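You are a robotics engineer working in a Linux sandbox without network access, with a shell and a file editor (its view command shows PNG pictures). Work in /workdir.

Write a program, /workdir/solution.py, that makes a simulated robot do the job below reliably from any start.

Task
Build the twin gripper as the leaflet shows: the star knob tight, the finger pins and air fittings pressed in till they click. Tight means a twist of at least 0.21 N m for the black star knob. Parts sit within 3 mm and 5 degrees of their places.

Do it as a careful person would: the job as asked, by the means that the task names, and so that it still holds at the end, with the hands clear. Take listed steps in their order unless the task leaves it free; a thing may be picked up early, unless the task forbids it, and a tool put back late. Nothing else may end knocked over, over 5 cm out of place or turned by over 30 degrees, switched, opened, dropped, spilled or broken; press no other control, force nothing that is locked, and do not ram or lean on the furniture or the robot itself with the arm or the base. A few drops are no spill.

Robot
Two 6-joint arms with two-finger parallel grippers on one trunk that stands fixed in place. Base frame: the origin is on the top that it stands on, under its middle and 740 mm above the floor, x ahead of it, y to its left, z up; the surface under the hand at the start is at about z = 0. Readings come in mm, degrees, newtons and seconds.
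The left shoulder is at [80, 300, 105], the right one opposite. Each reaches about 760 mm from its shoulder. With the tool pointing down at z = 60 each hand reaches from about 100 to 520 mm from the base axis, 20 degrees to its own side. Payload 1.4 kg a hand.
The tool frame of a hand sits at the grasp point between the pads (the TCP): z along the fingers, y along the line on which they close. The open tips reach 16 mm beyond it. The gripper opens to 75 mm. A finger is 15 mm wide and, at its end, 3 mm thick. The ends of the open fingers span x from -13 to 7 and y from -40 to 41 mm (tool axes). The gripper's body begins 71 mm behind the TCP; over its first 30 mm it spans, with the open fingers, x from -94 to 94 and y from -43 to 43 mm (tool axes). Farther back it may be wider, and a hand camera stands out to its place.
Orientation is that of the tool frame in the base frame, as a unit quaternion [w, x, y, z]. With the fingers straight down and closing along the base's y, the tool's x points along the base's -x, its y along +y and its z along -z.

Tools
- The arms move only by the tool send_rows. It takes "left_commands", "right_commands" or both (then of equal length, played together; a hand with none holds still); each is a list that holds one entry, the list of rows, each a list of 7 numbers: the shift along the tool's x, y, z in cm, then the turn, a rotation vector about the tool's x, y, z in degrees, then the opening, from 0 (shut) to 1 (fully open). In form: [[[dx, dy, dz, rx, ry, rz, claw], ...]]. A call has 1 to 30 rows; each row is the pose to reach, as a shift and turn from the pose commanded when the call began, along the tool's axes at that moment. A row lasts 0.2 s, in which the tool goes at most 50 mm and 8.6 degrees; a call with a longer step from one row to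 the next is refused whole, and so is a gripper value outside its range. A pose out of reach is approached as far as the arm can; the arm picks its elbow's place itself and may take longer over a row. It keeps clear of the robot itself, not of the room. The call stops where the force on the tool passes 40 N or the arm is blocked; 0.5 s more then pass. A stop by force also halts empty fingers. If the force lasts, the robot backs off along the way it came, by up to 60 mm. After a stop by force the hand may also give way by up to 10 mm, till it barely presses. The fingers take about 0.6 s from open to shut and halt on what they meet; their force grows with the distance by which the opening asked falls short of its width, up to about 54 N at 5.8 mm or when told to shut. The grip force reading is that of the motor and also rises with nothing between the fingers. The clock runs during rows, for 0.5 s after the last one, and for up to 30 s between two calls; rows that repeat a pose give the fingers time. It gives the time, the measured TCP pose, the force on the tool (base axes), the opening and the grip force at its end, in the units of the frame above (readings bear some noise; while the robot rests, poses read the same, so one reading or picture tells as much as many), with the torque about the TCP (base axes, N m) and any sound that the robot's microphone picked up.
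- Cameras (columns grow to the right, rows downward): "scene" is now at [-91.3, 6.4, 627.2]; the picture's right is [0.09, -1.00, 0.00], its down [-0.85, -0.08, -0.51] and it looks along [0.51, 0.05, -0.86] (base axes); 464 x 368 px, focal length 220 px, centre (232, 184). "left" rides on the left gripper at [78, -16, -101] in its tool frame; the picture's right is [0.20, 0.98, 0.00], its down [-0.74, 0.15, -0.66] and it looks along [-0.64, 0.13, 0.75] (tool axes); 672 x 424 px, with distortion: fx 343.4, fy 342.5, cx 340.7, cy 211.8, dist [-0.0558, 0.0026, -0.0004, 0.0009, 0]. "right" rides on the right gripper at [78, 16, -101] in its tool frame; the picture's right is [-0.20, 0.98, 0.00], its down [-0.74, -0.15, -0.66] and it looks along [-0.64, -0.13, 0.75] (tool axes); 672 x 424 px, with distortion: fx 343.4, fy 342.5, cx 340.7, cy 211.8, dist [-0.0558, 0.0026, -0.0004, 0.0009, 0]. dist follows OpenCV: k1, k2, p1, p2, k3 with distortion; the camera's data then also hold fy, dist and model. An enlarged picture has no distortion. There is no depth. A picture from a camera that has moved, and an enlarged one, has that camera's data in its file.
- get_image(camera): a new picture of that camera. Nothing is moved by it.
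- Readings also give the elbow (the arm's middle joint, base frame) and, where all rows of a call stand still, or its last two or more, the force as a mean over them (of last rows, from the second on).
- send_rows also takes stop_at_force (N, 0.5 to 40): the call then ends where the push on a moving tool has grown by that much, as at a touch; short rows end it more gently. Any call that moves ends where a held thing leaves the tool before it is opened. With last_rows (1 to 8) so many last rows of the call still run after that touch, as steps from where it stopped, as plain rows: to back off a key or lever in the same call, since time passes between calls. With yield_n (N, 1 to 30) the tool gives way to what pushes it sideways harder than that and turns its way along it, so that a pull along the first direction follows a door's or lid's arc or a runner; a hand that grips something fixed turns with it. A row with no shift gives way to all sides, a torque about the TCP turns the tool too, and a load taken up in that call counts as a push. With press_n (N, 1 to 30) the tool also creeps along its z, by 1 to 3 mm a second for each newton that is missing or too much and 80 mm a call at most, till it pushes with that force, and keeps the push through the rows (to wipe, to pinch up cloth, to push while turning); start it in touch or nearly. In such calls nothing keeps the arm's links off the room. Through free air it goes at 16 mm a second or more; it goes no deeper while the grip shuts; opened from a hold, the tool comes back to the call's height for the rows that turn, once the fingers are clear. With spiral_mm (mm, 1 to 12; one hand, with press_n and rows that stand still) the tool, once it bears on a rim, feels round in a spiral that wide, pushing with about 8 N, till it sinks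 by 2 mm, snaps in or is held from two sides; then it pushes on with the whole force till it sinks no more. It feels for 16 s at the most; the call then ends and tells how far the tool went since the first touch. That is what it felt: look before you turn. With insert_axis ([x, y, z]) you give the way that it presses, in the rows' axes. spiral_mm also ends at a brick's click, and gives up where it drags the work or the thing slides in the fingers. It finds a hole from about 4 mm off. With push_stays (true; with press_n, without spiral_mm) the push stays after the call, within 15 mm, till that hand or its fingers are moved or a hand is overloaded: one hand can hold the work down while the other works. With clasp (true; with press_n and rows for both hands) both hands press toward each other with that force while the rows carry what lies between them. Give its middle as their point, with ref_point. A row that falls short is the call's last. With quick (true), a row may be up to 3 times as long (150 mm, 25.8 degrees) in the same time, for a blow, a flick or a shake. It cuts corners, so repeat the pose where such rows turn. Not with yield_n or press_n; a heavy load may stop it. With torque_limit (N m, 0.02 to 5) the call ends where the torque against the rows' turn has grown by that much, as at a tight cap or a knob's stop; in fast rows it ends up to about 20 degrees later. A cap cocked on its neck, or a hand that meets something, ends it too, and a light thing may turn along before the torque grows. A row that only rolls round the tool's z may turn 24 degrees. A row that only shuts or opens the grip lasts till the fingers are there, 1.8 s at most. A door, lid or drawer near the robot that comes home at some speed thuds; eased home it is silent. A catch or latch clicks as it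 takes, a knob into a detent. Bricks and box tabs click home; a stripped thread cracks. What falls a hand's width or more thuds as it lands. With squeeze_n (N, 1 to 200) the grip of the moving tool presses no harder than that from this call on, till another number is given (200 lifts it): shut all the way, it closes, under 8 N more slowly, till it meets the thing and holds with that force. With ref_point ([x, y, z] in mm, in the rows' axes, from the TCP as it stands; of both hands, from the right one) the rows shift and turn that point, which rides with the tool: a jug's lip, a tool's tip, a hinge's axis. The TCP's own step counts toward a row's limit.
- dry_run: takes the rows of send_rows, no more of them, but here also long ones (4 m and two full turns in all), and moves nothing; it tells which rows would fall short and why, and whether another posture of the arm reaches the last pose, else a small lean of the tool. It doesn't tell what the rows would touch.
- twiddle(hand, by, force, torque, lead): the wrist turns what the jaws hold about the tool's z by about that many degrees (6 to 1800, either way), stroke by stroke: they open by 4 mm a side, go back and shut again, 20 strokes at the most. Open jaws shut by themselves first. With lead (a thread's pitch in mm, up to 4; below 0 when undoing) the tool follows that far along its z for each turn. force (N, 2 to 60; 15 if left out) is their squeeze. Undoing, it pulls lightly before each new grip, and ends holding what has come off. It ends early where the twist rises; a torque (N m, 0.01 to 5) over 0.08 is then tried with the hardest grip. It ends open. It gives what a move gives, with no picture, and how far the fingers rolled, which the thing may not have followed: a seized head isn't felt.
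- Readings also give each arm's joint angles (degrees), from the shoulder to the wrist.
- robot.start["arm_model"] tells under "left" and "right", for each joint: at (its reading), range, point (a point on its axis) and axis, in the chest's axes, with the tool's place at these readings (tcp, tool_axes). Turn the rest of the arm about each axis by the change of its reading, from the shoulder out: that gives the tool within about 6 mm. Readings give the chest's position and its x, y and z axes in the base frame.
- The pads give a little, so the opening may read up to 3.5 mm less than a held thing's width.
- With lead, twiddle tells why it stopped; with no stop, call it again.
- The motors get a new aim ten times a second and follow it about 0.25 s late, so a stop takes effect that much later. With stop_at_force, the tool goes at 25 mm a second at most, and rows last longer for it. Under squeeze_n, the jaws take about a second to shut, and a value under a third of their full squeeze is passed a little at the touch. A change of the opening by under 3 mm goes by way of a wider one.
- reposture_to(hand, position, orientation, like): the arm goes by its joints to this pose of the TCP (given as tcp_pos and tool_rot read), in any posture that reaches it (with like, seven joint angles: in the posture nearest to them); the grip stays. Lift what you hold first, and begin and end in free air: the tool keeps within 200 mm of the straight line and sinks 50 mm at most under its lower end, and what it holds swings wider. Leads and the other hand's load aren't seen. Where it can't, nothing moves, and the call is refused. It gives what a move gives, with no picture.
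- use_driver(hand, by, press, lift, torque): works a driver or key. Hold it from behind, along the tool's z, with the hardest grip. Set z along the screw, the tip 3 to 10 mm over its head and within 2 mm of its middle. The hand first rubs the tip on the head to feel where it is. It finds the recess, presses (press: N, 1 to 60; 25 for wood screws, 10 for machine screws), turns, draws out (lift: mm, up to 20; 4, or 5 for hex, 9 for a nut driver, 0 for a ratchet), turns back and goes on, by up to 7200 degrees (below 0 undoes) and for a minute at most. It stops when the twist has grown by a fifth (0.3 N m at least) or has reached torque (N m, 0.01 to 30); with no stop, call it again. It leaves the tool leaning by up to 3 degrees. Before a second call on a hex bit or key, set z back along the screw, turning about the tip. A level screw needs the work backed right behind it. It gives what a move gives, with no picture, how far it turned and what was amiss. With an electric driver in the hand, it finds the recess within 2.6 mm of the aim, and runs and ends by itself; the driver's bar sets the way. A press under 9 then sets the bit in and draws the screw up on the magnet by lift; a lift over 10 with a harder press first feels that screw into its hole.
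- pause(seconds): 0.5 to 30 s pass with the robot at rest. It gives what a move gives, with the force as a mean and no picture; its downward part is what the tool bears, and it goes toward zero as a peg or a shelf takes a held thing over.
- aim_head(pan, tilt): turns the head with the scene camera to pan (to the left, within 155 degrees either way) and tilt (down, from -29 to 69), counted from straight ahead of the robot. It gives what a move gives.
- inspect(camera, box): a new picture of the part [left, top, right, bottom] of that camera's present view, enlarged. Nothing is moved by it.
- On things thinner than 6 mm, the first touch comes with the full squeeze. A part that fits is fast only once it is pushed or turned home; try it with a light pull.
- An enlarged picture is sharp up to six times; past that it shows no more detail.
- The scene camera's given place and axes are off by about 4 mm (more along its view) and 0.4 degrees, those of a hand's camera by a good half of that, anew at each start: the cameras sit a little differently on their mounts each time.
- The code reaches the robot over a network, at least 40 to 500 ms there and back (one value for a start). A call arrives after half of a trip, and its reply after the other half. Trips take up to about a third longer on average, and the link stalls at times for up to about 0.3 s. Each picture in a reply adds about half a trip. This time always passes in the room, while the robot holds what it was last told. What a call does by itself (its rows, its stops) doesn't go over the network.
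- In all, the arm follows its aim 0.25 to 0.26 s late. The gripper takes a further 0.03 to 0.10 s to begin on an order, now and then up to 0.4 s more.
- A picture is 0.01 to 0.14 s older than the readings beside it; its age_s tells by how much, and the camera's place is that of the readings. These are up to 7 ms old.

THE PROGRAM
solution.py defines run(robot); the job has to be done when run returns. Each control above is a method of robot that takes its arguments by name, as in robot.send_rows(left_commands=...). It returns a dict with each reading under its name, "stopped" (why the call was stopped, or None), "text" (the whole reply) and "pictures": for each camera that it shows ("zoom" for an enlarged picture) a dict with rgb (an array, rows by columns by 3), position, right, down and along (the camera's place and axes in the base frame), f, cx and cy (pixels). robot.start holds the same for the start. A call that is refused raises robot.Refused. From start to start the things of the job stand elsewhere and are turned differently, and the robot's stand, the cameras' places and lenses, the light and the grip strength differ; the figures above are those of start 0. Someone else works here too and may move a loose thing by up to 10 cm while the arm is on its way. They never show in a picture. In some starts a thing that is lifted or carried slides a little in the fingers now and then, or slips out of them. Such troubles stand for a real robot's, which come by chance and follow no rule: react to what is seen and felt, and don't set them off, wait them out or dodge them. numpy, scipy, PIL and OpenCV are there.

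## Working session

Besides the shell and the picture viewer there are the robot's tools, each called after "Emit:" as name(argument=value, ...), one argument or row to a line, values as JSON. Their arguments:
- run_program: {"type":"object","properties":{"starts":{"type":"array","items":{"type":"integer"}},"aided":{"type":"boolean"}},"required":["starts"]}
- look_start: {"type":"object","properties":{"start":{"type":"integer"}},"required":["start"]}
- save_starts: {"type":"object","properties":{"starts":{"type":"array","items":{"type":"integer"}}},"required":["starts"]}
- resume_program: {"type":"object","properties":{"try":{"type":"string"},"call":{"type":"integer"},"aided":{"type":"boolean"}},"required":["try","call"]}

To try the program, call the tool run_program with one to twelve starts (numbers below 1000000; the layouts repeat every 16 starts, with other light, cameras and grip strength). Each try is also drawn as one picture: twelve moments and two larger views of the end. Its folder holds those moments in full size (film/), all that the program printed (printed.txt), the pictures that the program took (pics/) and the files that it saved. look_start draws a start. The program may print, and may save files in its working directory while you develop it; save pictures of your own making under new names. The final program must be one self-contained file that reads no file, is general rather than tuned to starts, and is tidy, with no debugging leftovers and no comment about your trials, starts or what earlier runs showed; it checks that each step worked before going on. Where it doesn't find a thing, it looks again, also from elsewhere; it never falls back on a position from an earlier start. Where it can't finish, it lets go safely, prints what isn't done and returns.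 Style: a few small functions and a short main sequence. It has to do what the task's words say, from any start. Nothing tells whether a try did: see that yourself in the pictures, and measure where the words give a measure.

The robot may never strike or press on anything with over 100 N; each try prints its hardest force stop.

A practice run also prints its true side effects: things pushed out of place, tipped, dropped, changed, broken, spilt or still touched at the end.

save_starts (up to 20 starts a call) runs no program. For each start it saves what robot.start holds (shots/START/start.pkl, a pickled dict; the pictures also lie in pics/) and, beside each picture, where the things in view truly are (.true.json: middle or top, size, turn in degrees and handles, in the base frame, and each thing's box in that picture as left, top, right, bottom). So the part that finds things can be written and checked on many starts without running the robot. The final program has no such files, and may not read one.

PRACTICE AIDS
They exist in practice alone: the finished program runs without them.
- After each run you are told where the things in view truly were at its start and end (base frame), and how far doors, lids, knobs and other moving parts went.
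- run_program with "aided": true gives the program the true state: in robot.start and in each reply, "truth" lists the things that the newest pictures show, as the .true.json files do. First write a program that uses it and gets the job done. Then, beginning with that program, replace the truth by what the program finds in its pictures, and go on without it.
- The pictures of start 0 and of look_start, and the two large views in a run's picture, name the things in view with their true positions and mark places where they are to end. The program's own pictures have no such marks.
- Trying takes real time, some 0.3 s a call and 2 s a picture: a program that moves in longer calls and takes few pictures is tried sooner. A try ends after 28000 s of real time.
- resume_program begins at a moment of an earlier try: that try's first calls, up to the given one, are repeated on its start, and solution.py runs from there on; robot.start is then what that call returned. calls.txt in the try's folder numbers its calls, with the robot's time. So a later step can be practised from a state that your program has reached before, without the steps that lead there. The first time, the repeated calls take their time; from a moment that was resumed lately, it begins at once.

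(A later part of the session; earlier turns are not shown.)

```bash
cd /workdir; cat src/c_arm.py src/d_plan.py
```

```text
# ---------------------------------------------------------------- arms

JOINTS = [0, 1, 3, 4, 5, 6]
STIFFNESS = np.array([80, 80, 80, 10, 10, 10])     # of the joints, in N m to the radian


def enlarge(robot, camera, box):
    return robot.inspect(camera=camera, box=[float(b) for b in box])['pictures']['zoom']


class Arm:
    """An arm and its camera. Its poses and joint angles are true ones: readings are corrected for its errors."""

    def __init__(self, robot, side):
        self.robot, self.side, self.reading = robot, side, robot.start
        self.sign = 1 if side == 'left' else -1
        model, chest = robot.start['arm_model'][side], np.array(robot.start['chest axes']).T
        self.zero, self.limits = (np.radians(np.array(model[key])[JOINTS]) for key in ('at', 'range'))
        self.points = np.array(model['point'])[JOINTS] @ chest.T + robot.start['chest position']
        self.axes = unit(np.array(model['axis'])[JOINTS] @ chest.T)
        self.tool = pose(Rotation.from_matrix(chest @ np.array(model['tool_axes']).T).as_rotvec(degrees=True),
                         chest @ model['tcp'] + robot.start['chest position'])
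        self.base = np.r_[self.points[0, :2], 0]
        self.offsets, self.stand, self.lens = np.zeros(6), np.eye(4), np.eye(4)
        self.picture = robot.start['pictures'][side]
        self.mount = inv(self.read_pose()) @ camera_pose(self.picture)
        self.opening, self.load, self.grip, self.clicked = OPEN, None, None, False

    def chain(self, q):
        """Tool poses for joint angles, and the twists of the joints at the tool."""
        T, points, axes = np.broadcast_to(np.eye(4), q.shape[:-1] + (4, 4)), [], []
        for point, axis, angle in zip(self.points, self.axes, (q - self.zero).T):
            points.append(T[..., :3, :3] @ point + T[..., :3, 3])
            axes.append(T[..., :3, :3] @ axis)
            K = np.zeros((4, 4))
            K[:3] = np.c_[np.cross(np.eye(3), axis), np.cross(point, axis)]
            T = T @ (np.eye(4) + np.multiply.outer(np.sin(angle), K) + np.multiply.outer(1 - np.cos(angle), K @ K))
        T, points, axes = T @ self.tool, np.stack(points, -2), np.stack(axes, -2)
        return T, np.concatenate([np.degrees(axes), np.cross(axes, T[..., None, :3, 3] - points)], -1)

    def forward(self, q):
        return self.stand @ self.chain(q)[0]

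    def wrist(self, q):
        """The wrist's frame: that of the tool, were the last two joints in their middles."""
        return self.forward(q * (1, 1, 1, 1, 0, 0) + (0, 0, 0, 0, np.pi / 2, 0))

    def inverse(self, goals):
        """Joint angles for tool poses, and the degrees left to the nearest joint limit (negative: out of reach)."""
        goals = inv(self.stand) @ np.reshape(goals, (-1, 4, 4))
        q, weight = np.tile(np.radians([0, 20, 90, 70, 90, 0]), (len(goals), 1)), np.array([3, 3, 3, 1, 1, 1])
        q[:, 0] = np.arctan2(*(goals[:, :3, 3] - 150 * goals[:, :3, 2] - self.base).T[1::-1]) * self.axes[0, 2]
        for _ in range(25):
            T, J = self.chain(q)
            miss = weight * np.c_[rotvec(goals @ inv(T)), goals[:, :3, 3] - T[:, :3, 3]]
            J = J * weight
            step = np.linalg.solve(J @ J.transpose(0, 2, 1) + 30 * np.eye(6), J @ miss[..., None])[..., 0]
            q = q + step / np.maximum(1, abs(step).max(1) / 0.5)[:, None]
            if abs(miss).max() < 0.02:
                break
        q = (q + np.pi) % (2 * np.pi) - np.pi
        margin = np.degrees(np.minimum(q - self.limits[:, 0], self.limits[:, 1] - q) - abs(self.offsets)).min(1)
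        return q, np.where(abs(miss).max(1) < 0.5, np.minimum(margin, np.degrees(q[:, 2]) - 20), -1)

    def reach(self, goals):
        """Joint angles for tool poses; where the joints' ranges forbid one, its place counts more than its turn."""
        goals = np.reshape(goals, (-1, 4, 4))
        q, margin = self.inverse(goals)
        low, high = self.limits.T + self.offsets + np.radians([[2, 2, 18, 2, 2, 2], [-2] * 6])
        for i in np.flatnonzero(margin < 0):
            def miss(x):
                T = self.forward(x)
                return np.r_[0.3 * rotvec(goals[i] @ inv(T)), goals[i, :3, 3] - T[:3, 3]]

            q[i] = least_squares(miss, q[i].clip(low, high), bounds=(low, high)).x
        return q

    def read(self, name):
        return self.reading[f'{self.side}_{name}']

    def read_pose(self):
        w, *xyz = self.read('tool_rot')
        return pose(Rotation.from_quat([*xyz, w]).as_rotvec(degrees=True), self.read('tcp_pos'))

    def joints(self):
        return np.radians(np.array(self.read('joint angles'))[JOINTS]) + self.offsets

    def correction(self, q):
        """Takes a tool pose as it is read, near the joint angles q, to the true one."""
        return self.forward(q) @ inv(self.chain(q - self.offsets)[0])

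    def pose(self):
        return self.correction(self.joints()) @ self.read_pose()

    def hand(self):
        """The hand and what it holds, as (shape, pose in the tool frame) pairs."""
        hand = [(hand_shape(round(self.read('grip_width'))), np.eye(4))]
        return hand + ([(self.load.kind.shape, self.grip)] if self.load else [])

    def stance(self, outward, radius, height, lean):
        """A tool pose at an angle outward from straight ahead of the shoulder."""
        return shift(*self.base) @ turn(z=self.sign * outward) @ shift(radius, 0, height) @ turn(y=180 - lean)

    def rows(self, path):
        steps = twist(inv(self.read_pose()) @ self.chain(np.array(path) - self.offsets)[0])
        return [[*map(float, s[3:] / 10), *map(float, s[:3]), self.opening / OPEN] for s in steps]

    def send(self, rows, **options):
        if norm(rows[0][:3]) > 4.5 or norm(rows[0][3:6]) > 8:
            rows = [[value / 2 for value in rows[0][:6]] + rows[0][6:]] + rows
        try:
            self.reading = self.robot.send_rows(**{f'{self.side}_commands': [rows]}, **options)
        except self.robot.Refused as refusal:
            raise Trouble(f'the {self.side} arm refused a move ({refusal})')
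        self.clicked |= 'snap' in self.reading.get('heard', '')
        stopped = self.reading['stopped']
        if stopped and (not options or 'left the tool' in stopped):
            raise Trouble(f'the {self.side} arm was {stopped}')

    def allows(self, T):
        """Asks the robot whether the hand may come down to a pose, and a little beyond, and stay clear of its body."""
        near = [shift(5 * a, 5 * b, -4) @ T for a in BOTH for b in BOTH]
        rows = self.rows(self.reach([self.stance(0, 260, 190, 20), shift(z=50) @ T, *near]))
        text = self.robot.dry_run(**{f'{self.side}_commands': [rows]})['text']
        note('dry', T[:3, 3], text[:400])  # dev
        return not set('23456') & set(text.partition('fall short')[2].partition('(')[0])

    def still(self, count=1):
        return [[0, 0, 0, 0, 0, 0, self.opening / OPEN]] * count

    def set_opening(self, opening):
        if opening != self.opening:
            self.opening = float(min(opening, OPEN))
            self.send(self.still(2))

    def follow(self, corners, speed=30):
        """Goes through the joint angles at speed mm a row, and slowly at both ends."""
        corners = np.array([self.joints(), *corners])
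        dense = np.vstack([np.linspace(a, b, 30) for a, b in zip(corners, corners[1:])])
        T = self.forward(dense)
        steps = twist(inv(T[:-1]) @ T[1:])
        way = np.cumsum(np.r_[0, np.maximum(norm(steps[:, :3], axis=1) / 6, norm(steps[:, 3:], axis=1) / speed)])
        times = np.linspace(0, way[-1] + 2, int(way[-1]) + 4)[1:]
        done = way[-1] * np.interp(times, [0, 1, 2, way[-1] + 2], [0, 0.2, 1, way[-1] + 1]) / (way[-1] + 1)
        path = np.array([np.interp(done, way, q) for q in dense.T]).T
        for part in np.array_split(path, -(-len(path) // 24)):
            self.send(self.rows(part))

    def nudge(self, goal, speed=8):
        """Goes straight to a pose nearby; gives the way by which the tool stays behind."""
        now = self.pose()
        step = twist(inv(now) @ goal)
        count = int(max(norm(step[:3]) / 3, norm(step[3:]) / speed)) + 1
        q = self.reach([between(now, goal, (i + 1) / count) for i in range(count)])
        for part in np.array_split(q, -(-count // 24)):
            self.send(self.rows(part))
        return self.forward(q[-1])[:3, 3] - self.pose()[:3, 3]

    def settle(self, goal, within, point=np.zeros(3), tries=10):
        """Corrects the joints' sag and friction till a point of the tool is within so many mm of its goal."""
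        lag = 0
        for _ in range(tries):
            now = self.pose()
            miss = move(goal, point) - move(now, point)
            note('settle', miss, rotvec(goal @ inv(now)), lag)  # dev
            if norm(miss * (1, 1, 0.6)) < within and norm(rotvec(inv(now) @ goal)) < 1.5 * within:
                return
            lag = lag + self.nudge(between(now, goal, 1 if norm(miss) > 4 else 0.8))
            if norm(lag) > 16:
                raise Trouble(f'the {self.side} hand is held back')

    def approach(self, goal, within, point):
        """Like settle, but every try comes from above and from one side, which takes up the play in all joints."""
        for count in range(7):
            now = self.pose()
            miss = move(goal, point) - move(now, point)
            note('approach', miss, rotvec(goal @ inv(now)))  # dev
            if count and norm(miss * (1, 1, 0.45)) < within and norm(rotvec(inv(now) @ goal)) < 2 * within:
                return
            if norm(miss) > 12 or norm(rotvec(inv(now) @ goal)) > 5:
                self.nudge(shift(z=4) @ goal)
            aim = between(self.pose(), goal, 0.75 if count and norm(miss) < 2 else 1)
            q, raised = self.reach([aim, shift(z=10) @ aim])
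            way = np.where(abs(raised - q) > 0.004, np.sign(raised - q), 1) * np.maximum(abs(raised - q), 0.013)
            self.send(self.rows([q + share * way for share in (1, 1, 0.6, 0.3, 0.1, 0)]))

    def lower(self):
        """Goes down till the tool bears on something with a few newtons, and eases that off again."""
        lag = 0
        for _ in range(22):
            lag -= self.nudge(shift(z=-2) @ self.pose(), 1.2)[2]
            if lag > 4.5:
                break
        self.nudge(shift(z=lag - 2) @ self.pose())

    def push(self, force, point, way):
        """Takes the tool down by so many mm and presses a point of it down for a moment, allowing for the joints' give."""
        T, q = self.pose(), self.joints()
        J = self.chain(q)[1]
        give = -force * (J[:, 3:] + np.cross(np.radians(J[:, :3]), T[:3, :3] @ point))[:, 2] / 1000 / STIFFNESS
        down, rows = self.reach(shift(z=-way) @ T)[0] - q, np.arange(1, 19)
        path = q + np.outer(np.interp(rows, (0, 6), (0, 1)), down) + np.outer(np.interp(rows, (0, 9, 12, 18), (0, 1, 1, 0)), give)
        self.send(self.rows(path.clip(*self.limits.T + self.offsets)))

    def look(self, points=None, blockers=()):
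        """A picture from the hand camera, enlarged round the points if some are given."""
        lens, tool = self.picture, self.pose()
        size = np.array(lens['rgb'].shape[1::-1])
        low, high = 0 * size, size
        if points is not None:
            p = move(inv(tool @ self.mount @ self.lens), points)
            u = p[:, :2] / p[:, 2:].clip(1) * lens['f'] + (lens['cx'], lens['cy'])
            half = size / 2 * np.clip(((np.ptp(u, axis=0) + 50) / size).max(), 0.25, 1)
            middle = np.clip((u.min(0) + u.max(0)) / 2, half, size - half)
            low, high = middle - half, middle + half
        picture = enlarge(self.robot, self.side, [*low, *high])
        camera = self.correction(self.joints()) @ camera_pose(picture) @ self.lens
        view = View(picture, camera, blockers)
        view.tool = camera @ inv(self.mount @ self.lens)
        return view


# ---------------------------------------------------------------- the bench

@dataclass(eq=False)
class Part:
    kind: Kind
    pose: np.ndarray
    score: float = 1

    @property
    def middle(self):
        return move(self.pose, self.kind.shape.middle)

    def put(self, T):
        """Takes a new pose, in that one of its look-alike turns which is nearest to the old one."""
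        D, period = inv(T) @ self.pose, self.kind.period
        angle = np.degrees(np.arctan2(D[1, 0] - D[0, 1], D[0, 0] + D[1, 1]))
        self.pose = T @ turn(z=(round(angle / period) * period if period else angle) * (tilt(D) < 25))


class Bench:
    """What is known to stand on the table, and the arms that work there."""

    def __init__(self, robot):
        self.robot, self.arms = robot, [Arm(robot, 'left'), Arm(robot, 'right')]
        self.fixture, self.scene_error = None, np.eye(4)
        self.furniture = [(POLE, np.eye(4))]
        self.loose, self.built, self.tight, self.tried = [], {}, False, []
        self.overview, self.pans = None, cycle((0, 20, -20))

    def assembly(self, but=None):
        return [(FIXTURE, self.fixture)] + [(p.kind.shape, p.pose) for p in self.built.values() if p is not but]

    def fixed(self, but=None):
        return self.furniture + (self.assembly(but) if self.fixture is not None else [])

    def things(self, but=None):
        return self.fixed(but) + [(p.kind.shape, p.pose) for p in self.loose if p is not but]

    def room(self, but=None):
        """The surfaces that a hand from above has to keep clear of."""
        return cKDTree(np.vstack([move(T, s.skin) for s, T in [(OVERHANG, self.fixture), *self.things(but)]]) * STRETCH)

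    def free_seats(self, kind):
        return [i for i in range(len(kind.seats)) if (kind, i) not in self.built]

    def missing(self, kind):
        held = [arm.load for arm in self.arms if arm.load]
        return len(self.free_seats(kind)) - sum(p.kind is kind for p in self.loose + held)

    def ahead(self, kind):
        """The bench as it will be when the last part of this kind has its turn."""
        later, done = copy(self), KINDS[:KINDS.index(kind) + 1]
        later.loose = [p for p in self.loose if p.kind not in done]
        later.built = {(k, i): Part(k, self.fixture @ T) for k in done[:-1] for i, T in enumerate(k.seats)} | self.built
        return later

    def update(self, views, near=None):
        """Brings the loose parts up to date with the pictures, everywhere or near a place."""
        def wanted(spot):
            return (norm(spot - near) < 160 if near is not None else -20 < spot[0] < 620) and view.sees(spot[None])[0]

        for kind in filter(self.free_seats, KINDS):
            found, known = [], [p for p in self.loose if p.kind is kind]
            for view in views:
                found += [Part(kind, T, score) for score, T in detect(view, kind, wanted)]
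            found = [new for new in found if new.score + 0.08 * any(norm(new.middle - p.middle) < 20 for p in known) > 0.58]
            parts = []
            for new in sorted(found, key=lambda p: -p.score):
                if all(norm(new.middle - p.middle) > 0.7 * np.ptp(kind.shape.corners[:, 0]) + 3 for p in parts):
                    old = next((p for p in known if norm(new.middle - p.middle) < 20 and p not in parts), new)
                    old.put(new.pose)
                    old.score = new.score
                    parts.append(old)
            unseen = [p for p in known if p not in parts and not any(is_gone(view, p) for view in views)]
            parts = sorted(parts + unseen, key=lambda p: 0.15 * (p in unseen) - p.score)
            self.loose = [p for p in self.loose if p not in known] + parts[:self.missing(kind) + len(known)]
        note('loose', '; '.join('%s %.0f,%.0f,%.0f s%.2f t%.0f' % (p.kind.name[-4:], *p.middle, p.score, tilt(p.pose)) for p in self.loose))  # dev


def is_gone(view, part):
    in_view = norm(part.middle - view.eye) < 330 and view.sees(move(part.pose, part.kind.shape.corners)).mean() > 0.8
    return in_view and likeness(view, part.kind.shape, part.pose, 8)[0] < 0.15


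# ---------------------------------------------------------------- planning

STRETCH = (1, 1, 2)     # heights are surer than places, so gaps in height count double
REST = 35, 230, 190, 20
LEANS = [a for a in range(-180, 180, 5) if a % 10 == 0 or abs(a) > 30]
RELAY = 30              # the cost of setting a part down to take it anew


def gaps(room, points, poses, most=30):
    """For each tool pose, the gap between the tool's points and the room, and their least height."""
    placed = points @ poses[:, :3, :3].transpose(0, 2, 1) + poses[:, None, :3, 3]
    return room.query(placed * STRETCH, distance_upper_bound=most)[0].min(1).clip(0, most), placed[..., 2].min(1)


def above(arm, T, height, pull):
    """Joint angles for the tool raised to a height and pulled in, but not too close to its shoulder."""
    out = (T[:3, 3] - arm.base) * (1, 1, 0)
    place = arm.base + unit(out) * max(norm(out) - pull, 210) + (0, 0, max(height, T[2, 3]))
    return arm.reach(pose(rotvec(T), place) if height else T)[0]


def travel(arm, bench, goal):
    """Takes the hand to a pose by a way that stays clear of all things, and high over any that were moved."""
    start, (end,), room = arm.pose(), arm.reach(goal), bench.room()
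    points = np.vstack([move(T, shape.skin[::3]) for shape, T in arm.hand()])
    ways = []
    for height, pull in [(0, 0), (110, 0), (150, 0), (180, 0), (150, 60), (190, 60), (190, 130), (220, 200)]:
        corners = [arm.joints(), above(arm, start, height, pull), above(arm, goal, height, pull), end]
        path = np.vstack([np.linspace(a, b, n) for a, b, n in zip(corners, corners[1:], (8, 24, 8))])
        poses = arm.forward(path)
        gap, low = gaps(room, points, poses)
        gap = np.minimum.reduce([gap, gaps(room, WRIST.skin[::3], arm.wrist(path))[0], low - 45, 3 * (138 - np.degrees(path[:, 2]))])
        wanted = np.minimum.reduce([gap[i] + 0.3 * norm(poses[:, :3, 3] - poses[i, :3, 3], axis=1) for i in (0, -1)])
        ways.append(((gap - np.minimum(wanted, 28)).min(), corners))
        if ways[-1][0] > -2:
            break
    spare, corners = max(ways, key=lambda w: w[0])
    note('travel', arm.side, goal[:3, 3], len(ways), spare)  # dev
    if spare < -15:
        raise Trouble(f'the {arm.side} arm has no free way')
    arm.follow(corners[1:])


def rest(arm, bench):
    """Takes the hand to where it is in nobody's way."""
    if norm(twist(inv(arm.pose()) @ arm.stance(*REST))) > 30:
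        travel(arm, bench, arm.stance(*REST))


def is_level(tools, opening):
    """Tells for tool poses whether the fingers point down, close level and stay above the table."""
    return (tilt(tools) > 108) & (abs(tools[:, 2, 1]) < 0.2) & (lowest(hand_shape(round(opening)).corners, tools) > -1)


def rate(arm, room, tools, opening, rise, least=3):
    """A cost for working at each tool pose and coming down to it from rise mm; infinite where that won't do."""
    q, margin = arm.inverse(np.concatenate([tools, shift(z=rise) @ tools]))
    margin, elbow, cost = margin.reshape(2, -1).min(0), np.degrees(q[:len(tools), 2]), np.full(len(tools), np.inf)
    able = np.flatnonzero((margin > least) & (elbow < 139) & is_level(tools, opening))
    if len(able):
        gap = np.minimum(gaps(room, hand_shape(round(opening)).skin, tools[able], 16)[0],
                         gaps(room, WRIST.skin, arm.wrist(q[able]), 21)[0] - 5)
        cramp = (elbow[able] - 125).clip(0) / 6, (abs(np.degrees(q[able, 0])) - 70).clip(0) / 8
        ease = 3 * np.exp(-margin[able] / 5) + 0.3 * q[able, 5] ** 2 + np.square(cramp).sum(0)
        cost[able] = np.where(gap > least, ease + ((180 - tilt(tools[able])) / 25) ** 2 + 12 * np.exp(-gap / 3), np.inf)
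    return cost


@dataclass
class Grasp:
    arm: Arm
    part: Part
    tool: np.ndarray    # in the part's frame
    width: float
    style: tuple        # grasps of one style differ only by a look-alike turn of the part
    cost: float = 0

    @property
    def goal(self):
        """The tool's pose, with the fingertips kept off the table."""
        T = self.part.pose @ self.tool
        return shift(z=max(0, 2.5 - lowest(hand_shape(round(self.width)).corners, T))) @ T


def grasps(arm, part):
    """The grasps that suit the way in which the part rests."""
    every = []
    for i, (pads, width) in enumerate(part.kind.grips):
        tools = pads @ np.array([turn(y=180 - lean) for lean in LEANS]) @ shift(z=-11.5)
        every += [Grasp(arm, part, tool, width, (arm.side, lean, width, i * (part.kind.period == 360)), (width > 35) / 2)
                  for tool, lean, level in zip(tools, LEANS, is_level(part.pose @ tools, width)) if level]
    return every


def shade(bench, part, camera, raised):
    """A cost for the share of a part that other things hide from the camera, with both raised by so much."""
    points = move(shift(z=raised) @ part.pose, part.kind.shape.corners[::5])
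    eye, hidden = camera[:3, 3] + (0, 0, raised), np.zeros(len(points), bool)
    for shape, T in bench.things(but=part):
        if norm(T[:3, 3] - part.middle) < 150:
            hidden |= shape.hides(move(inv(T), eye), move(inv(T), points))
    return 8 * hidden.mean() + 60 * hidden.mean() ** 2


def rated_grasps(bench, part, spare, rise, raised):
    """The grasps that the arms can reach with so much spare opening, with their costs."""
    room, options = bench.room(but=part), []
    for arm in bench.arms:
        every = grasps(arm, part)
        for width in {g.width for g in every}:
            some = [g for g in every if g.width == width]
            costs = rate(arm, room, np.array([g.goal for g in some]), width + spare, rise)
            options += [replace(g, cost=g.cost + cost + shade(bench, part, g.goal @ arm.mount, raised))
                        for g, cost in zip(some, costs) if cost < np.inf]
    return options


def pick_options(bench, part):
    """The grasps for picking the part; those that were tried before cost more."""
    tried = [T for T in bench.tried if norm(T[:3, 3] - part.middle) < 50]
    return [replace(g, cost=g.cost + 4 * sum(norm(twist(inv(T) @ g.goal)) < 22 for T in tried))
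            for g in rated_grasps(bench, part, 13, 45, 0)]


def can_screw(grasp):
    return grasp.style[1] == 0 and grasp.arm.inverse(shift(z=12) @ grasp.goal)[1][0] > 7


def onward_costs(bench, kind, index):
    """For each style of grasp, the cost of seating such a part, or else of setting it down as upright as may be."""
    offers = [(RELAY + tilt(T) / 6 + ((180 - tilt(g.goal)) / 25) ** 2, g.style)
              for T in kind.rests for arm in bench.arms for g in grasps(arm, Part(kind, T))]
    seated = rated_grasps(bench, Part(kind, bench.fixture @ kind.seats[index]), 7, kind.depth + 12, kind.depth + 7)
    offers += [(g.cost, g.style) for g in seated if (can_screw(g) if kind is KNOBS else g.style[1] <= 40)]
    return {style: cost for cost, style in sorted(offers, reverse=True)}


def best_grasp(options, onward=None):
    """The cheapest grasp that the robot allows, with its cost, counting the onward cost of its style."""
    costs = [g.cost + (0 if onward is None else onward.get(g.style, np.inf)) for g in options]
    ranked = [(costs[i], options[i]) for i in np.argsort(costs)[:40] if costs[i] < np.inf]
    return next(((cost, g) for cost, g in ranked if g.arm.allows(g.goal)), (np.inf, None))


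def choose(bench, kind):
    """The next grasp and the seat that it is for; no seat if a part has to be set down in a better way first."""
    parts = [p for p in bench.loose if p.kind is kind]
    if not parts:
        raise Trouble(f'no {kind.name} was found')
    options, plans = [pick_options(bench, p) for p in parts], []
    for index in sorted(bench.free_seats(kind), key=lambda i: -kind.seats[i][0, 3]):
        onward = onward_costs(bench, kind, index)
        plans = sorted((plan for plan in (best_grasp(some, onward) for some in options) if plan[1]), key=lambda p: -p[0])
        for _, grasp in plans:
            if onward[grasp.style] < RELAY:
                return grasp, index
    if plans:
        return plans[-1][1], None
    for part in sorted(bench.loose, key=lambda p: norm(p.middle - parts[0].middle)):
        grasp = norm(part.middle - parts[0].middle) < 110 and best_grasp(pick_options(bench, part))[1]
        if grasp:
            return grasp, None
    raise Trouble(f'the {kind.name} cannot be reached')


def free_spot(arm, bench):
    """A pose on the table for the held part, from where it can best be taken to its seat later."""
    kind, opening = arm.load.kind, arm.read('grip_width') + 8
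    room, later = bench.room(), bench.ahead(kind)
    onward = onward_costs(later, kind, later.free_seats(kind)[0])
    places = np.array([(x, y, 0) for x in range(120, 440, 45) for y in range(-150, 340, 45)
                       if np.hypot(x - 60, abs(y) - 300) > 190])
    clear = np.minimum(*(r.query(places)[0] for r in (room, later.room()))) - kind.shape.corners[:, 0].max()
    places = places[np.argsort(norm(places - bench.fixture[:3, 3], axis=1) / 20 - clear.clip(0, 50))[:14]]
    rests = np.array([T @ R for T in kind.rests for R in (kind.turns if abs(T[2, 2]) < 0.9 else kind.turns[:1])])
    rests = rests[is_level(rests @ inv(arm.grip), opening)]
    poses = np.array([shift(*place) @ turn(z=a) @ T for place in places for a in ROUND for T in rests]).reshape(-1, 4, 4)
    costs, spots = rate(arm, room, poses @ inv(arm.grip), opening, 40) if len(poses) else np.zeros(0), []
    for i in np.argsort(costs + tilt(poses) / 6 + np.random.default_rng(0).uniform(0, 5, len(poses)))[:18]:
        if costs[i] < np.inf and arm.allows(poses[i] @ inv(arm.grip)):
            spots.append((costs[i] + min(best_grasp(pick_options(later, Part(kind, poses[i])), onward)[0], 90), poses[i]))
    note('spots', ['%.1f %.0f,%.0f t%.0f' % (c, *T[:2, 3], tilt(T)) for c, T in spots])  # dev
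    if not spots:
        raise Trouble(f'there is no place for the {kind.name}')
    return min(spots, key=lambda spot: spot[0])[1]
```

```bash
cd /workdir; cat src/e_job.py
```

```text
# ---------------------------------------------------------------- looking round

def scene_view(bench, place=None, detail=1.0):
    """A scene picture: all of it, or round a place with so many mm to a pixel."""
    picture = bench.robot.get_image(camera='scene')['pictures']['scene'] if place is None else None
    if place is None:
        bench.overview = View(picture, bench.scene_error @ camera_pose(picture))
        return bench.overview
    view = bench.overview
    half = view.size / 2 * detail * view.f / ((place - view.eye) @ view.camera[:3, 2])
    middle = np.clip(view.pixel(np.array(place)), half, view.size - half)
    picture = enlarge(bench.robot, 'scene', [*middle - half, *middle + half])
    return View(picture, bench.scene_error @ camera_pose(picture), bench.fixed())


def guesses_in(view, xs, ys, angles):
    places = np.array([(x, y, 0) for x in xs for y in ys], float)
    return [shift(*p) @ turn(z=a) for p in places[view.sees(places)] for a in angles]


def find_fixed(views, shape, name):
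    """The pose of a thing that is fixed to the table, from the picture that shows it best."""
    grid = range(120, 450, 80), range(-420, 420, 80), range(-18, 19, 6)
    score, T = max((scan(view, shape, guesses_in(view, *grid), 60) for view in views), key=lambda r: r[0])
    note('fixed', name, score, T[:3, 3])  # dev
    if score < 0.15:
        raise Trouble(f'the {name} was not found')
    return T


def find_leaflets(bench):
    """The poses of the leaflets that stand at this work place and at those to its left and right."""
    found = []
    for pan, down, y in ((40, 48, 720), (-40, 48, -720), (0, 60, 0)):
        bench.robot.aim_head(pan=pan, tilt=down)
        view = scene_view(bench)
        found.append(scan(view, LEAFLET, guesses_in(view, range(250, 560, 50), range(y - 250, y + 251, 50), (-6, 0, 6)), 12))
    note('leaflets', [(round(s, 2), T[:3, 3].round()) for s, T in found])  # dev
    return [T for score, T in found if score > 0.24]


def tiles(bench):
    """Close scene pictures of the whole bench, each time with the head turned another way."""
    bench.robot.aim_head(pan=next(bench.pans), tilt=60)
    scene_view(bench)
    return [scene_view(bench, (x, y, 15)) for x in (130, 370) for y in (-290, 60, 410)]


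def stand_aside(bench):
    for arm in bench.arms:
        arm.follow(arm.reach([arm.stance(outward, 250, 200, 20) for outward in (10, 105)] + [arm.stance(105, 470, 200, 30)]))


def come_back(bench):
    for arm in bench.arms:
        arm.follow(arm.reach([arm.stance(105, 250, 200, 20), arm.stance(*REST)]))


def survey(bench):
    """Finds the fixture, the furniture and the loose parts with the arms out of the scene camera's way."""
    stand_aside(bench)
    leaflets = find_leaflets(bench)
    views = tiles(bench)
    come_back(bench)
    rough = find_fixed(views, FIXTURE, 'fixture')
    holders = [find_fixed(views, shape, 'holder') for shape in HOLDERS]
    T, _ = track([scene_view(bench, rough[:3, 3] + (0, 0, 30), 0.6)], FIXTURE, rough, (0.5, 0.5, 3, 8, 8, 8), 5)
    bench.scene_error = shift(z=-T[2, 3])
    bench.fixture = shift(*T[:2, 3]) @ turn(z=rotvec(T)[2])
    bench.furniture += [(shape, shift(*U[:2, 3]) @ turn(z=rotvec(U)[2]))
                        for shape, U in [*zip(HOLDERS, holders), *((LEAFLET, U) for U in leaflets)]]
    for view in views:
        view.eye[2] -= T[2, 3]
        view.blockers = bench.fixed()
    bench.update(views)


def glance(arm, bench, near=None):
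    """Brings the loose parts up to date with a picture from the hand camera."""
    view = arm.look(None, bench.fixed())
    view.blockers.append((arm.hand()[0][0], view.tool))
    bench.update([view], near)
    shot('glance', view, [(p.kind.shape, p.pose) for p in bench.loose])  # dev


def search(bench):
    """Looks for parts that are missing: with the scene camera, then with the hand cameras from several places."""
    if any(map(bench.missing, KINDS)):
        stand_aside(bench)
        bench.update(tiles(bench))
        come_back(bench)
    for arm in bench.arms:
        for outward, aside in LOOKOUTS:
            if any(map(bench.missing, KINDS)):
                travel(arm, bench, arm.stance(outward, 260, 170, 10) @ turn(z=-arm.sign * aside))
                glance(arm, bench)
        rest(arm, bench)


LOOKOUTS = (25, 0), (-10, 90), (-25, 0), (-65, 0), (-20, -90)


def viewpoints(arm, bench, count):
    """Tool poses from which the camera looks at the fixture and that tell most about the joints' errors."""
    target = bench.fixture[:3, 3] + (0, 0, 35)
    heading = np.degrees(np.arctan2(*(target - arm.base)[1::-1]))
    turns = [turn(z=heading + a) @ turn(x=side) @ turn(y=180 - lean)
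             for a in range(-75, 76, 25) for side in (-15, 0, 15) for lean in (-15, 0, 15)]
    tools = np.array([shift(*target) @ R @ shift(*-move(arm.mount, np.array([0, -0.12 * far, far]))) for R in turns
                      for far in (220, 260, 300)])
    q, margin = arm.inverse(tools)
    gap, low = gaps(bench.room(), hand_shape(OPEN).skin[::3], tools, 40)
    able = np.flatnonzero((margin > 8) & (gap >= 40) & (low > 85) & (np.degrees(q[:, 2]) < 125))
    J = np.concatenate([arm.chain(q[able])[1] * (2, 2, 2, 1, 1, 1) / 30, np.tile(np.eye(6)[3:] * 8, (len(able), 1, 1))], 1)
    known, chosen = np.eye(9), []
    for _ in range(min(count, len(able))):
        best = np.linalg.slogdet(known + J @ J.transpose(0, 2, 1))[1].argmax()
        known, chosen = known + J[best] @ J[best].T, chosen + [able[best]]
    return tools[sorted(chosen, key=lambda i: q[i, 5])]


def calibrate(bench, arm):
    """Finds how the camera sits, from the fingers, and the joints' errors, from views of the fixture."""
    target, lenses, sights = bench.fixture @ shift(z=35), [], []

    def misses(x):
        stand = shift(*arm.base) @ pose(x[6:9], x[9:]) @ shift(*-arm.base)
        tools = [stand @ arm.chain(q + np.radians(x[:6]))[0] @ inv(arm.chain(q)[0]) for q, _, _ in sights]
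        seen = [tool @ camera @ arm.lens @ fixture for tool, (_, camera, fixture) in zip(tools, sights)]
        miss = twist(inv(target) @ np.array(seen) @ shift(z=35)) * (4, 4, 4, 2, 2, 2)
        return np.r_[miss.ravel(), x / (3, 3, 3, 3, 3, 3, 0.3, 0.3, 0.3, 10, 10, 4)], stand

    for tool in viewpoints(arm, bench, 5):
        travel(arm, bench, tool)
        view, q = arm.look(), arm.joints()
        T, share = track([view], OPEN_FINGERS, view.tool, (0.17, 0.17, 0.17, 3, 3, 3), 8, view.tool)
        if share > 0.3:
            lenses.append(twist(inv(arm.mount) @ inv(T) @ view.camera))
        camera = inv(arm.correction(q)) @ view.camera @ inv(arm.lens)
        arm.lens = pose(*np.split(np.median(lenses, 0), 2)) if lenses else arm.lens
        view.blockers = [(hand_shape(OPEN), T), *[(p.kind.shape, p.pose) for p in bench.loose]]
        T = bench.fixture
        for reach, angles in ((45, (-6, -3, 0, 3, 6)), (8, (-1.5, 0, 1.5))):
            T, found = track([view], FIXTURE, T, (5, 5, 5, 25, 25, 25), reach, None, [(0, 0, a) for a in angles], rough=4)
        note('sight', arm.side, share, found, twist(inv(bench.fixture) @ T), twist(arm.lens))  # dev
        shot('cal', view, [(FIXTURE, T)])  # dev
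        if found > 0.55:
            sights.append((q - arm.offsets, camera, inv(view.camera) @ T))
            x = least_squares(lambda x: misses(x)[0], np.zeros(12), loss='soft_l1').x
            arm.offsets, arm.stand = np.radians(x[:6]), misses(x)[1]
            note('errors', x, misses(x)[0][:-12].std())  # dev
    if len(sights) < 2 or not lenses:
        raise Trouble(f'the {arm.side} camera did not find the fixture')
    rest(arm, bench)
```

```bash
cd /workdir; cat src/f_build.py; cat dev/debug.py; cat dev/drop.py
```

```text
# ---------------------------------------------------------------- handling

def lift(arm, least=38):
    """Goes straight up by at least so much, and till the hand and its load are above all loose things."""
    T = arm.pose()
    low = min(lowest(shape.corners, T @ U) for shape, U in arm.hand())
    arm.nudge(shift(z=max(least, 60 - low)) @ T, 12)


def sight(arm, bench, part):
    """Measures a part's pose in a close picture; tells whether it is there."""
    shape, tip = part.kind.shape, 1.5 if tilt(part.pose) < 10 else 8
    turns = np.outer(range(-24, 25, 8) if part.kind is KNOBS else [0], part.pose[:3, 2])
    view = arm.look(move(part.pose, shape.corners), bench.things(but=part))
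    view.blockers.append((arm.hand()[0][0], view.tool))
    T, found = track([view], shape, part.pose, (tip, tip, 8, 4, 4, 4), 8, None, turns)
    score = likeness(view, shape, T, 1)[0]
    note('sight', part.kind.name, found, score, twist(inv(part.pose) @ T))  # dev
    shot('sight', view, [(shape, T)])  # dev
    seen = found > 0.45 and score > 0.12 or found > 0.3 and score > 0.6
    if seen:
        part.put(T)
    return seen


def sight_load(arm, bench, view):
    """Measures how the part sits in the fingers."""
    kind, blockers = arm.load.kind, [(arm.hand()[0][0], view.tool), *bench.assembly()]
    frame, arm.load.pose = view.tool @ shift(z=8), view.tool @ arm.grip
    for spread in (24, 60):
        turns = [(0, a, 0) for a in range(-spread, spread + 1, 6)] + [(0, 0, a) for a in (-16, -8, 8, 16) if kind is KNOBS]
        doubt = 1, spread / 3, 8 if kind is KNOBS else 1.5, spread / 6, 1, spread / 6
        T, found = track([view], kind.shape, arm.load.pose, doubt, spread / 3, frame, turns, blockers)
        note('load', found, twist(inv(frame) @ T @ inv(arm.grip) @ shift(z=8)))  # dev
        shot('load', view, [(kind.shape, T)])  # dev
        if found > 0.45:
            arm.load.put(T)
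            arm.grip = inv(view.tool) @ arm.load.pose
            return
    raise Trouble(f'the {kind.name} was not seen in the fingers')


def sight_seat(arm, bench, seat):
    """Measures the held part and where its seat is, as this hand sees it from here."""
    kind = arm.load.kind
    close = arm.look(np.vstack([move(T, kind.shape.corners) for T in (arm.pose() @ arm.grip, shift(z=kind.depth) @ seat)]))
    sight_load(arm, bench, close)
    views = [arm.look(), close]
    blockers = [(shape, close.tool @ T) for shape, T in arm.hand()] + [(p.kind.shape, p.pose) for p in bench.loose]
    T, found = track(views, join(bench.assembly()), np.eye(4), (1, 1, 1, 3, 3, 3), 6, shift(*seat[:3, 3]), blockers=blockers)
    note('seat', found, twist(inv(seat) @ T @ seat))  # dev
    shot('seat', views[0], [(join(bench.assembly()), T)], blockers)  # dev
    if found < 0.4:
        raise Trouble('the fixture was not seen')
    return T @ seat


def hover(arm, bench, tool, place):
    """Goes to a pose above a place, but steep enough for the camera to look down, and sees what stands there."""
    lean = np.degrees(np.arctan2(-tool[2, 0], -tool[2, 2]))
    travel(arm, bench, tool @ turn(y=max(lean - 20, 0)))
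    glance(arm, bench, place)


def pick(bench, grasp):
    """Picks a part, after looking from above and from close by whether it still stands as the plan has it."""
    arm, part, planned = grasp.arm, grasp.part, grasp.goal
    rise = max(25, 75 - planned[2, 3])
    arm.set_opening(grasp.width + 13)
    hover(arm, bench, shift(z=rise) @ planned, part.middle)
    bench.tried.append(planned)
    if (part not in bench.loose or norm(rotvec(inv(planned) @ grasp.goal)) > 25
            or rate(arm, bench.room(part), grasp.goal[None], arm.opening, rise, 1) == np.inf):
        raise Trouble(f'the {part.kind.name} is not where it was')
    arm.settle(shift(z=max(25, rise - 10)) @ grasp.goal, 2.5)
    arm.nudge(shift(z=7) @ grasp.goal)
    bench.loose.remove(part)
    if not sight(arm, bench, part):
        raise Trouble(f'the {part.kind.name} has gone')
    arm.settle(grasp.goal, 0.8, (0, 0, 11.5))
    arm.grip = inv(arm.pose()) @ part.pose
    arm.set_opening(0)
    note('gripped', arm.read('grip_width'), arm.read('finger_force'), twist(arm.grip))  # dev
    if abs(arm.read('grip_width') - grasp.width + 1.5) > 3.5:
        raise Trouble(f'the fingers did not get the {part.kind.name}')
    arm.load, arm.clicked = part, False
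    lift(arm, 20)


def let_go(arm):
    arm.load = None
    arm.set_opening(arm.opening or max(arm.read('grip_width'), 12) + 9)
    lift(arm)


def set_down(arm, bench):
    """Puts the held part on a free spot of the table."""
    def measure():
        with suppress(Trouble):
            sight_load(arm, bench, arm.look(move(arm.pose() @ arm.grip, part.kind.shape.corners)))

    part = arm.load
    measure()
    spot = free_spot(arm, bench)
    hover(arm, bench, shift(z=50) @ spot @ inv(arm.grip), spot[:3, 3])
    if rate(arm, bench.room(), (spot @ inv(arm.grip))[None], arm.read('grip_width') + 8, 40, 1) == np.inf:
        raise Trouble(f'the place for the {part.kind.name} is taken')
    arm.settle(shift(z=25) @ spot @ inv(arm.grip), 3)
    measure()
    tipping = part.kind is BARS and tilt(spot) > 45     # let go aslant, a bar on its edge falls flat
    arm.approach(shift(z=7 + 4 * tipping) @ spot @ turn(x=35 * tipping) @ inv(arm.grip), 1, arm.grip[:3, 3])
    arm.lower()
    part.pose = spot
    bench.loose += [part] * (not tipping)
    let_go(arm)


def roll(arm, centre, angle, step=7, **options):
    """Turns the hand clockwise round an upright axis; tells whether the arm could go the whole angle."""
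    about = shift(*centre)
    angles = np.linspace(0, angle, int(abs(angle) / step) + 2)[1:]
    q, margin = arm.inverse([about @ turn(z=-a) @ inv(about) @ arm.pose() for a in angles])
    q = q[:np.argmax(np.r_[margin, 0] < 4)]
    for start in range(0, len(q), 20):
        arm.send(arm.rows(q[start:start + 20]), **options)
        if arm.reading['stopped']:
            break
    note('roll', angle, len(q), 'Mz', arm.read('torque')[2], 'w', arm.read('grip_width'))  # dev
    return len(q) == len(angles)


def is_fast(arm):
    """Tries the held part with a light pull."""
    lag = arm.nudge(shift(z=11) @ arm.pose(), 3)[2]
    note('pull', lag, arm.read('wrist_force'))  # dev
    if lag > 8:
        arm.nudge(shift(z=-10) @ arm.pose(), 3)
    return lag > 8


def is_seated(arm, bench, part):
    """Looks whether a part that was let go stands where it was put."""
    seat = part.pose
    seen, miss = sight(arm, bench, part), twist(inv(seat) @ part.pose)
    note('seated', miss)  # dev
    return seen and norm(miss[:3]) < 6 and norm(miss[3:]) < 4.5


def take_home(arm, height):
    """Turns or presses on a part that has entered its seat; tells whether it will stay there."""
    kind, snaps = arm.load.kind, arm.load.kind in (PINS, FITTINGS)
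    if kind is KNOBS:
        roll(arm, (arm.pose() @ arm.grip)[:3, 3], 240, press_n=4, torque_limit=0.3)
        return is_fast(arm)
    if not (snaps and arm.clicked):
        arm.push(20 if snaps else 5, arm.grip[:3, 3], height)
        note('push', arm.clicked, arm.read('wrist_force'))  # dev
    return arm.clicked or not snaps


def bring_over(arm, bench, index):
    """Carries the held part to above its seat; gives the seat, in the look-alike turn that suits the arm."""
    kind = arm.load.kind
    seats = bench.fixture @ kind.seats[index] @ np.array(kind.turns)
    tools = seats @ inv(arm.grip)
    cost = rate(arm, bench.room(), tools, arm.read('grip_width') + 8, kind.depth + 12, 2)
    if cost.min() == np.inf:
        raise Trouble(f'the {kind.name} cannot be brought to its seat')
    cost += [shade(bench, Part(kind, seats[0]), T @ arm.mount, kind.depth + 7) for T in tools]
    best = np.argmin(cost - 3 * (kind is KNOBS) * arm.inverse(tools)[0][:, 5])
    travel(arm, bench, shift(z=kind.depth + 15) @ tools[best])
    return seats[best]


def insert(arm, bench, index):
    """Aligns the held part by eye and lowers it into its seat, trying round about if it lands on the rim."""
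    part, kind = arm.load, arm.load.kind
    for count in range(12):
        if count == 0 or kind is KNOBS and arm.joints()[5] < 0:
            seat = bring_over(arm, bench, index)
            seen = sight_seat(arm, bench, seat)
        arm.settle(seen @ shift(z=kind.depth + 7) @ inv(arm.grip), 2, arm.grip[:3, 3])
        seen = sight_seat(arm, bench, seat)
        aside = 0.7 * count ** 0.5 * np.array([np.cos(2.4 * count), np.sin(2.4 * count)])
        arm.approach(seen @ shift(*aside, kind.depth + 2.5) @ inv(arm.grip), 0.6, arm.grip[:3, 3])
        arm.lower()
        height = (inv(seen) @ arm.pose() @ arm.grip)[2, 3]
        note('TAP', kind.name, count, twist(inv(seen) @ arm.pose() @ arm.grip))  # dev
        keep(bench, seen=seen, seat=seat, side=arm.side, index=index)  # dev
        if height < kind.entered + (count > 2 and kind is KNOBS) * 3 and take_home(arm, height):
            break
    else:
        raise Trouble(f'the {kind.name} does not go in')
    let_go(arm)
    part.pose = seen
    if kind in (UNITS, BARS) and not is_seated(arm, bench, part):
        bench.loose.append(part)
        raise Trouble(f'the {kind.name} did not stay in its seat')
    part.pose = seat
    bench.built[kind, index] = part


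# ---------------------------------------------------------------- the job

def clear_ahead(bench):
    """Moves those parts to a free spot that the growing assembly would put out of reach."""
    for part in [p for p in bench.loose if norm(p.middle - bench.fixture[:3, 3]) < 220]:
        grasp = not pick_options(bench.ahead(part.kind), part) and best_grasp(pick_options(bench, part))[1]
        if grasp:
            pick(bench, grasp)
            set_down(grasp.arm, bench)
            rest(grasp.arm, bench)


def install(bench, kind):
    """Fills all the seats of one kind of part."""
    for _ in range(4 + 2 * len(kind.seats)):
        if not bench.free_seats(kind):
            return
        keep(bench)  # dev
        search(bench)
        grasp, index = choose(bench, kind)
        note('PLAN', kind.name, index, grasp.arm.side, grasp.style, grasp.cost, grasp.part.middle)  # dev
        pick(bench, grasp)
        if index is None:
            set_down(grasp.arm, bench)
        else:
            insert(grasp.arm, bench, index)
        rest(grasp.arm, bench)
    raise Trouble(f'the {kind.name} does not get to its seat')


def stroke(arm, knob):
    """Turns the held knob as far as the wrist goes; tells whether it resists with twice the twist that is asked."""
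    roll(arm, knob.middle, 240, torque_limit=0.25)
    snug, twists = arm.reading['stopped'], []
    while snug and roll(arm, knob.middle, 6, 2, torque_limit=1):
        twists.append(arm.read('torque')[2])
        if len(twists) >= 3 and np.median(twists[-3:]) >= 0.42:
            return True
        snug = len(twists) < 8 or np.median(twists[-5:]) > 0.13
    return False


def tighten(bench):
    """Runs the knob down the thread stroke by stroke, till it is tight."""
    knob = bench.built[KNOBS, 0]
    arm = min(bench.arms, key=lambda arm: norm(arm.base - knob.middle))

    def over(height, heading):
        return shift(*knob.pose[:3, 3]) @ turn(z=heading) @ shift(z=height) @ turn(y=180)

    keep(bench)  # dev
    arm.set_opening(40)
    start = over(56, np.degrees(np.arctan2(*(knob.middle - arm.base)[1::-1])))
    travel(arm, bench, start)
    arm.settle(start, 3, tries=3)
    for _ in range(20):
        arm.set_opening(40)
        roll(arm, knob.middle, -240)
        if not sight(arm, bench, knob):
            raise Trouble('the star knob was not seen on the stud')
        arm.settle(over(21.5, rotvec(arm.pose() @ turn(y=180))[2]), 1, (0, 0, 11.5), 4)
        arm.set_opening(0)
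        if stroke(arm, knob):
            bench.tight, knob.pose = True, bench.fixture @ KNOBS.seats[0]
            let_go(arm)
            return rest(arm, bench)
    raise Trouble('the star knob does not get tight')


def clear_up(bench):
    """Puts down what the hands still hold and takes them away."""
    for arm in bench.arms:
        low = arm.pose()[2, 3] < 160
        if arm.load and arm.read('grip_width') > 8:
            lift(arm, 30 * low)
            set_down(arm, bench)
        elif arm.load or low:
            let_go(arm)
        rest(arm, bench)


def persist(step, bench, *details):
    """Runs a step; where it meets with trouble, clears up and runs it anew."""
    for count in range(12):
        try:
            if count:
                clear_up(bench)
            return step(bench, *details)
        except Trouble as trouble:
            print(f'Trouble: {trouble}.')
            note('TROUBLE', trouble)  # dev
    raise Trouble(f'{step.__name__} did not work out')


def run(robot):
    bench = Bench(robot)
    try:
        persist(survey, bench)
        for arm in bench.arms:
            persist(calibrate, bench, arm)
        persist(clear_ahead, bench)
        for kind in KINDS:
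            persist(install, bench, kind)
            if kind is KNOBS:
                persist(tighten, bench)
        print('The twin gripper is built.')
    except Trouble:
        undone = [f'{len(bench.free_seats(kind))} x {kind.name}' for kind in KINDS if bench.free_seats(kind)]
        print('Not done:', ', '.join(undone + ['tightening the star knob'] * (not bench.tight)))
        with suppress(Trouble):
            persist(clear_up, bench)


# ---- dev only
import pickle, traceback, time as _time
from PIL import Image
np.set_printoptions(linewidth=250, suppress=True, precision=2)
_LOG = open('notes.txt', 'w', buffering=1); _N = [0, 0, 0.0]
def note(*a):
    print(f'{_N[0]:4d}', *[f'{x:.2f}' if isinstance(x, (float, np.floating)) else x for x in a], file=_LOG)
def shot(tag, v, items, blockers=()):
    _N[1] += 1
    im = (255 * (v.rgb / 255) ** .75).astype(np.uint8).copy()
    for shape, T in items:
        for x, y in v.outline(shape, T, blockers, 6)[1]: cv2.circle(im, (int(x * 16), int(y * 16)), 8, (0, 255, 0), -1, cv2.LINE_AA, 4)
    Image.fromarray(im).save(f'v{_N[1]:03d}_{tag}.jpg', quality=88); note('  shot', _N[1], tag)
_STD = ('time_s', 'left_', 'right_', 'chest', 'head pan', 'left joints allow', 'right joints allow')
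class _Spy:
    def __init__(s, robot): s._r = robot; s.start = robot.start; s.Refused = robot.Refused; s.tape = [('start', {}, robot.start)]
    def __getattr__(s, name):
        def call(**kw):
            _N[0] += 1
            r = getattr(s._r, name)(**kw); s.tape.append((name, kw, r))
            if name in ('send_rows', 'twiddle', 'pause'):
                _N[2] = r['time_s']
                extra = [l for l in r['text'].split('\n') if not l.startswith(_STD + ('stops so far',))]
                opt = {k: v for k, v in kw.items() if 'commands' not in k and k != 'insert_axis'}
                if extra or opt:
                    h = kw.get('hand') or ('left' if 'left_commands' in kw else 'right')
                    note('  >', name, opt, extra, 'F', r[h + '_wrist_force'], 'w', r[h + '_grip_width'], 't', r['time_s'])
            return r
        return call
def _ids():
    d = {k: v for k, v in globals().items() if isinstance(v, (Kind, Shape))}
    d.update({f'HOLDERS{i}': h for i, h in enumerate(HOLDERS)}); d.update(Bench=Bench, Arm=Arm, Part=Part, View=View)
    return d
def keep(bench, **extra):
    names = {id(v): k for k, v in _ids().items()}
    class P(pickle.Pickler):
        def persistent_id(s, o):
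            if isinstance(o, _Spy): return 'robot'
            if isinstance(o, View): return 'none'
            if isinstance(o, np.ndarray) and o.ndim == 3 and o.size > 1e5: return 'img%d,%d' % o.shape[:2]
            return names.get(id(o))
    with open(f'state_{_N[0]:04d}.pkl', 'wb') as f: P(f).dump((bench, extra))
def restore(blob, robot):
    import io
    class U(pickle.Unpickler):
        def persistent_load(s, k):
            return robot if k == 'robot' else None if k == 'none' else np.zeros((*eval(k[3:]), 3), np.uint8) if k[:3] == 'img' else _ids()[k]
    return U(io.BytesIO(blob)).load()
_run = run
def run(robot):
    spy = _Spy(robot); t = _time.time()
    try: _run(spy)
    except Exception as e:
        note(traceback.format_exc()); print('EXC', repr(e))
    note('END', _N[2], _time.time() - t)
    pickle.dump(spy.tape, open('tape.pkl', 'wb'))


# ---- dev only: lets a part of each kind fall once, to practise the recovery
_pick, _DROPPED = pick, set()
def pick(bench, grasp):
    _pick(bench, grasp)
    arm, kind = grasp.arm, grasp.part.kind
    rng = np.random.default_rng(int(abs(grasp.part.middle[0]) * 1000) % 100000)
    if kind in _DROPPED or len(bench.free_seats(kind)) > 1 and rng.random() < 0.5: return
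    _DROPPED.add(kind)
    h, a, t = rng.uniform(0, 45), rng.uniform(0, 6.28), rng.uniform(-25, 25)
    arm.nudge(shift(z=h) @ arm.pose() @ turn(y=t * 0.5, x=t * 0.5), 12)
    way = unit((bench.fixture[:3, 3] - arm.pose()[:3, 3]) * (1, 1, 0)) @ turn(z=rng.uniform(60, 300))[:3, :3]
    rows = arm.rows(arm.reach([shift(*way * d) @ arm.pose() for d in (8, 20, 32, 40)]))
    for r in rows: r[6] = min(1, (arm.read('grip_width') + 12) / OPEN)
    arm.send(rows); arm.send(arm.still(3))
    note('DROP', kind.name, h, t, arm.pose()[:3, 3])
    raise Trouble('dropped on purpose')
```

```bash
cd /workdir; ls runs | tail -20; for d in runs/02[6-9]*/* runs/03*; do [ -f $d/notes.txt ] && { echo == $d; grep -E "TAP star|roll 240|roll -240|pull" $d/notes.txt | head -8 | cut -c1-150; }; done 2>/dev/null | head -150; cat dev/st.py; cat dev/ed.py
```

```text
024_start39
024_start41
024_start42
024_start43
024_start44
024_start45
025_start35
026_start35
027_start38
028_start46
028_start47
028_start49
028_start51
029_start47
029_start48
029_start50
029_start52
030_start52
031_start47
032_start48
== runs/030_start52
== runs/031_start47
 264 TAP star knob 0 [ 0.08  0.7   0.44 -1.86 -0.55  6.61]
 264 roll 240 0 Mz 0.05 w 28.60
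 265 pull 3.94 [0.2, -0.9, -0.9]
 277 TAP star knob 1 [-0.21  0.47  0.17 -1.56 -0.16  6.37]
 277 roll 240 0 Mz -0.03 w 28.60
 278 pull 3.72 [-1.1, -1.4, -0.9]
 292 TAP star knob 2 [ 0.61  0.94 -0.06 -1.11  0.04  6.89]
 292 roll 240 0 Mz 0.00 w 28.60
== runs/032_start48
# usage: exec; m, bench, tape = state(run, call)
import sys,glob,pickle,os
sys.path.insert(0,'/workdir/dev'); import replay
m=replay.load(); globals().update({k:v for k,v in m.__dict__.items() if not k.startswith('__')})
def state(run,call):
    fs=[f for f in sorted(glob.glob(f'/workdir/runs/{run}/state_*.pkl')) if int(f[-8:-4])<=call]
    tape=pickle.load(open(f'/workdir/runs/{run}/tape.pkl','rb'))
    class R: start=tape[0][2]
    b,extra=m.restore(open(fs[-1],'rb').read(),R)
    return b,tape
def at(b,tape,call,side):
    arm=b.arms[side=='right']; arm.reading=tape[call][2]; return arm
def closest(b,arm,T=None,but=None):
    T=arm.pose() if T is None else T
    pts=hand_shape(round(arm.read('grip_width'))).skin; out=[]
    for shape,U in b.things(but):
        d,i=cKDTree(move(U,shape.skin)).query(move(T,pts)); k=d.argmin()
        out.append((round(d[k],1),pts[k].round(),move(T,pts[k]).round()))
    return sorted(out,key=lambda o:o[0])[:3]
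def view_at(b,tape,call):
    name,kw,r=tape[call]; side=kw['camera']; pic=r['pictures']['zoom']
    if side=='scene': return View(pic,b.scene_error@camera_pose(pic),b.fixed())
    c=call
    while not(tape[c][0]=='send_rows' and side+'_commands' in tape[c][1]): c-=1
    arm=at(b,tape,c,side); cam=arm.correction(arm.joints())@camera_pose(pic)@arm.lens
    v=View(pic,cam,b.fixed()); v.tool=cam@inv(arm.mount@arm.lens); v.blockers.append((hand_shape(round(arm.read('grip_width'))),v.tool)); return v
def draw(v,items,path):
    from PIL import Image
    im=(255*(v.rgb/255)**.6).astype(np.uint8).copy()
    for shape,T in items:
        for x,y in v.outline(shape,T,(),6)[1]: cv2.circle(im,(int(x*16),int(y*16)),8,(0,255,0),-1,cv2.LINE_AA,4)
    Image.fromarray(im).save(path)
def sub(path, old, new, count=1):
    s=open(path).read(); assert old in s, (path, old); open(path,'w').write(s.replace(old,new,count))
def between_(path, a, b, new):
    s=open(path).read(); i=s.index(a); j=s.index(b,i) if b else len(s); open(path,'w').write(s[:i]+new+s[j:])
A,B,C,D,J,F=('/workdir/src/'+n+'.py' for n in ('a_geo','b_vis','c_arm','d_plan','e_job','f_build'))
```

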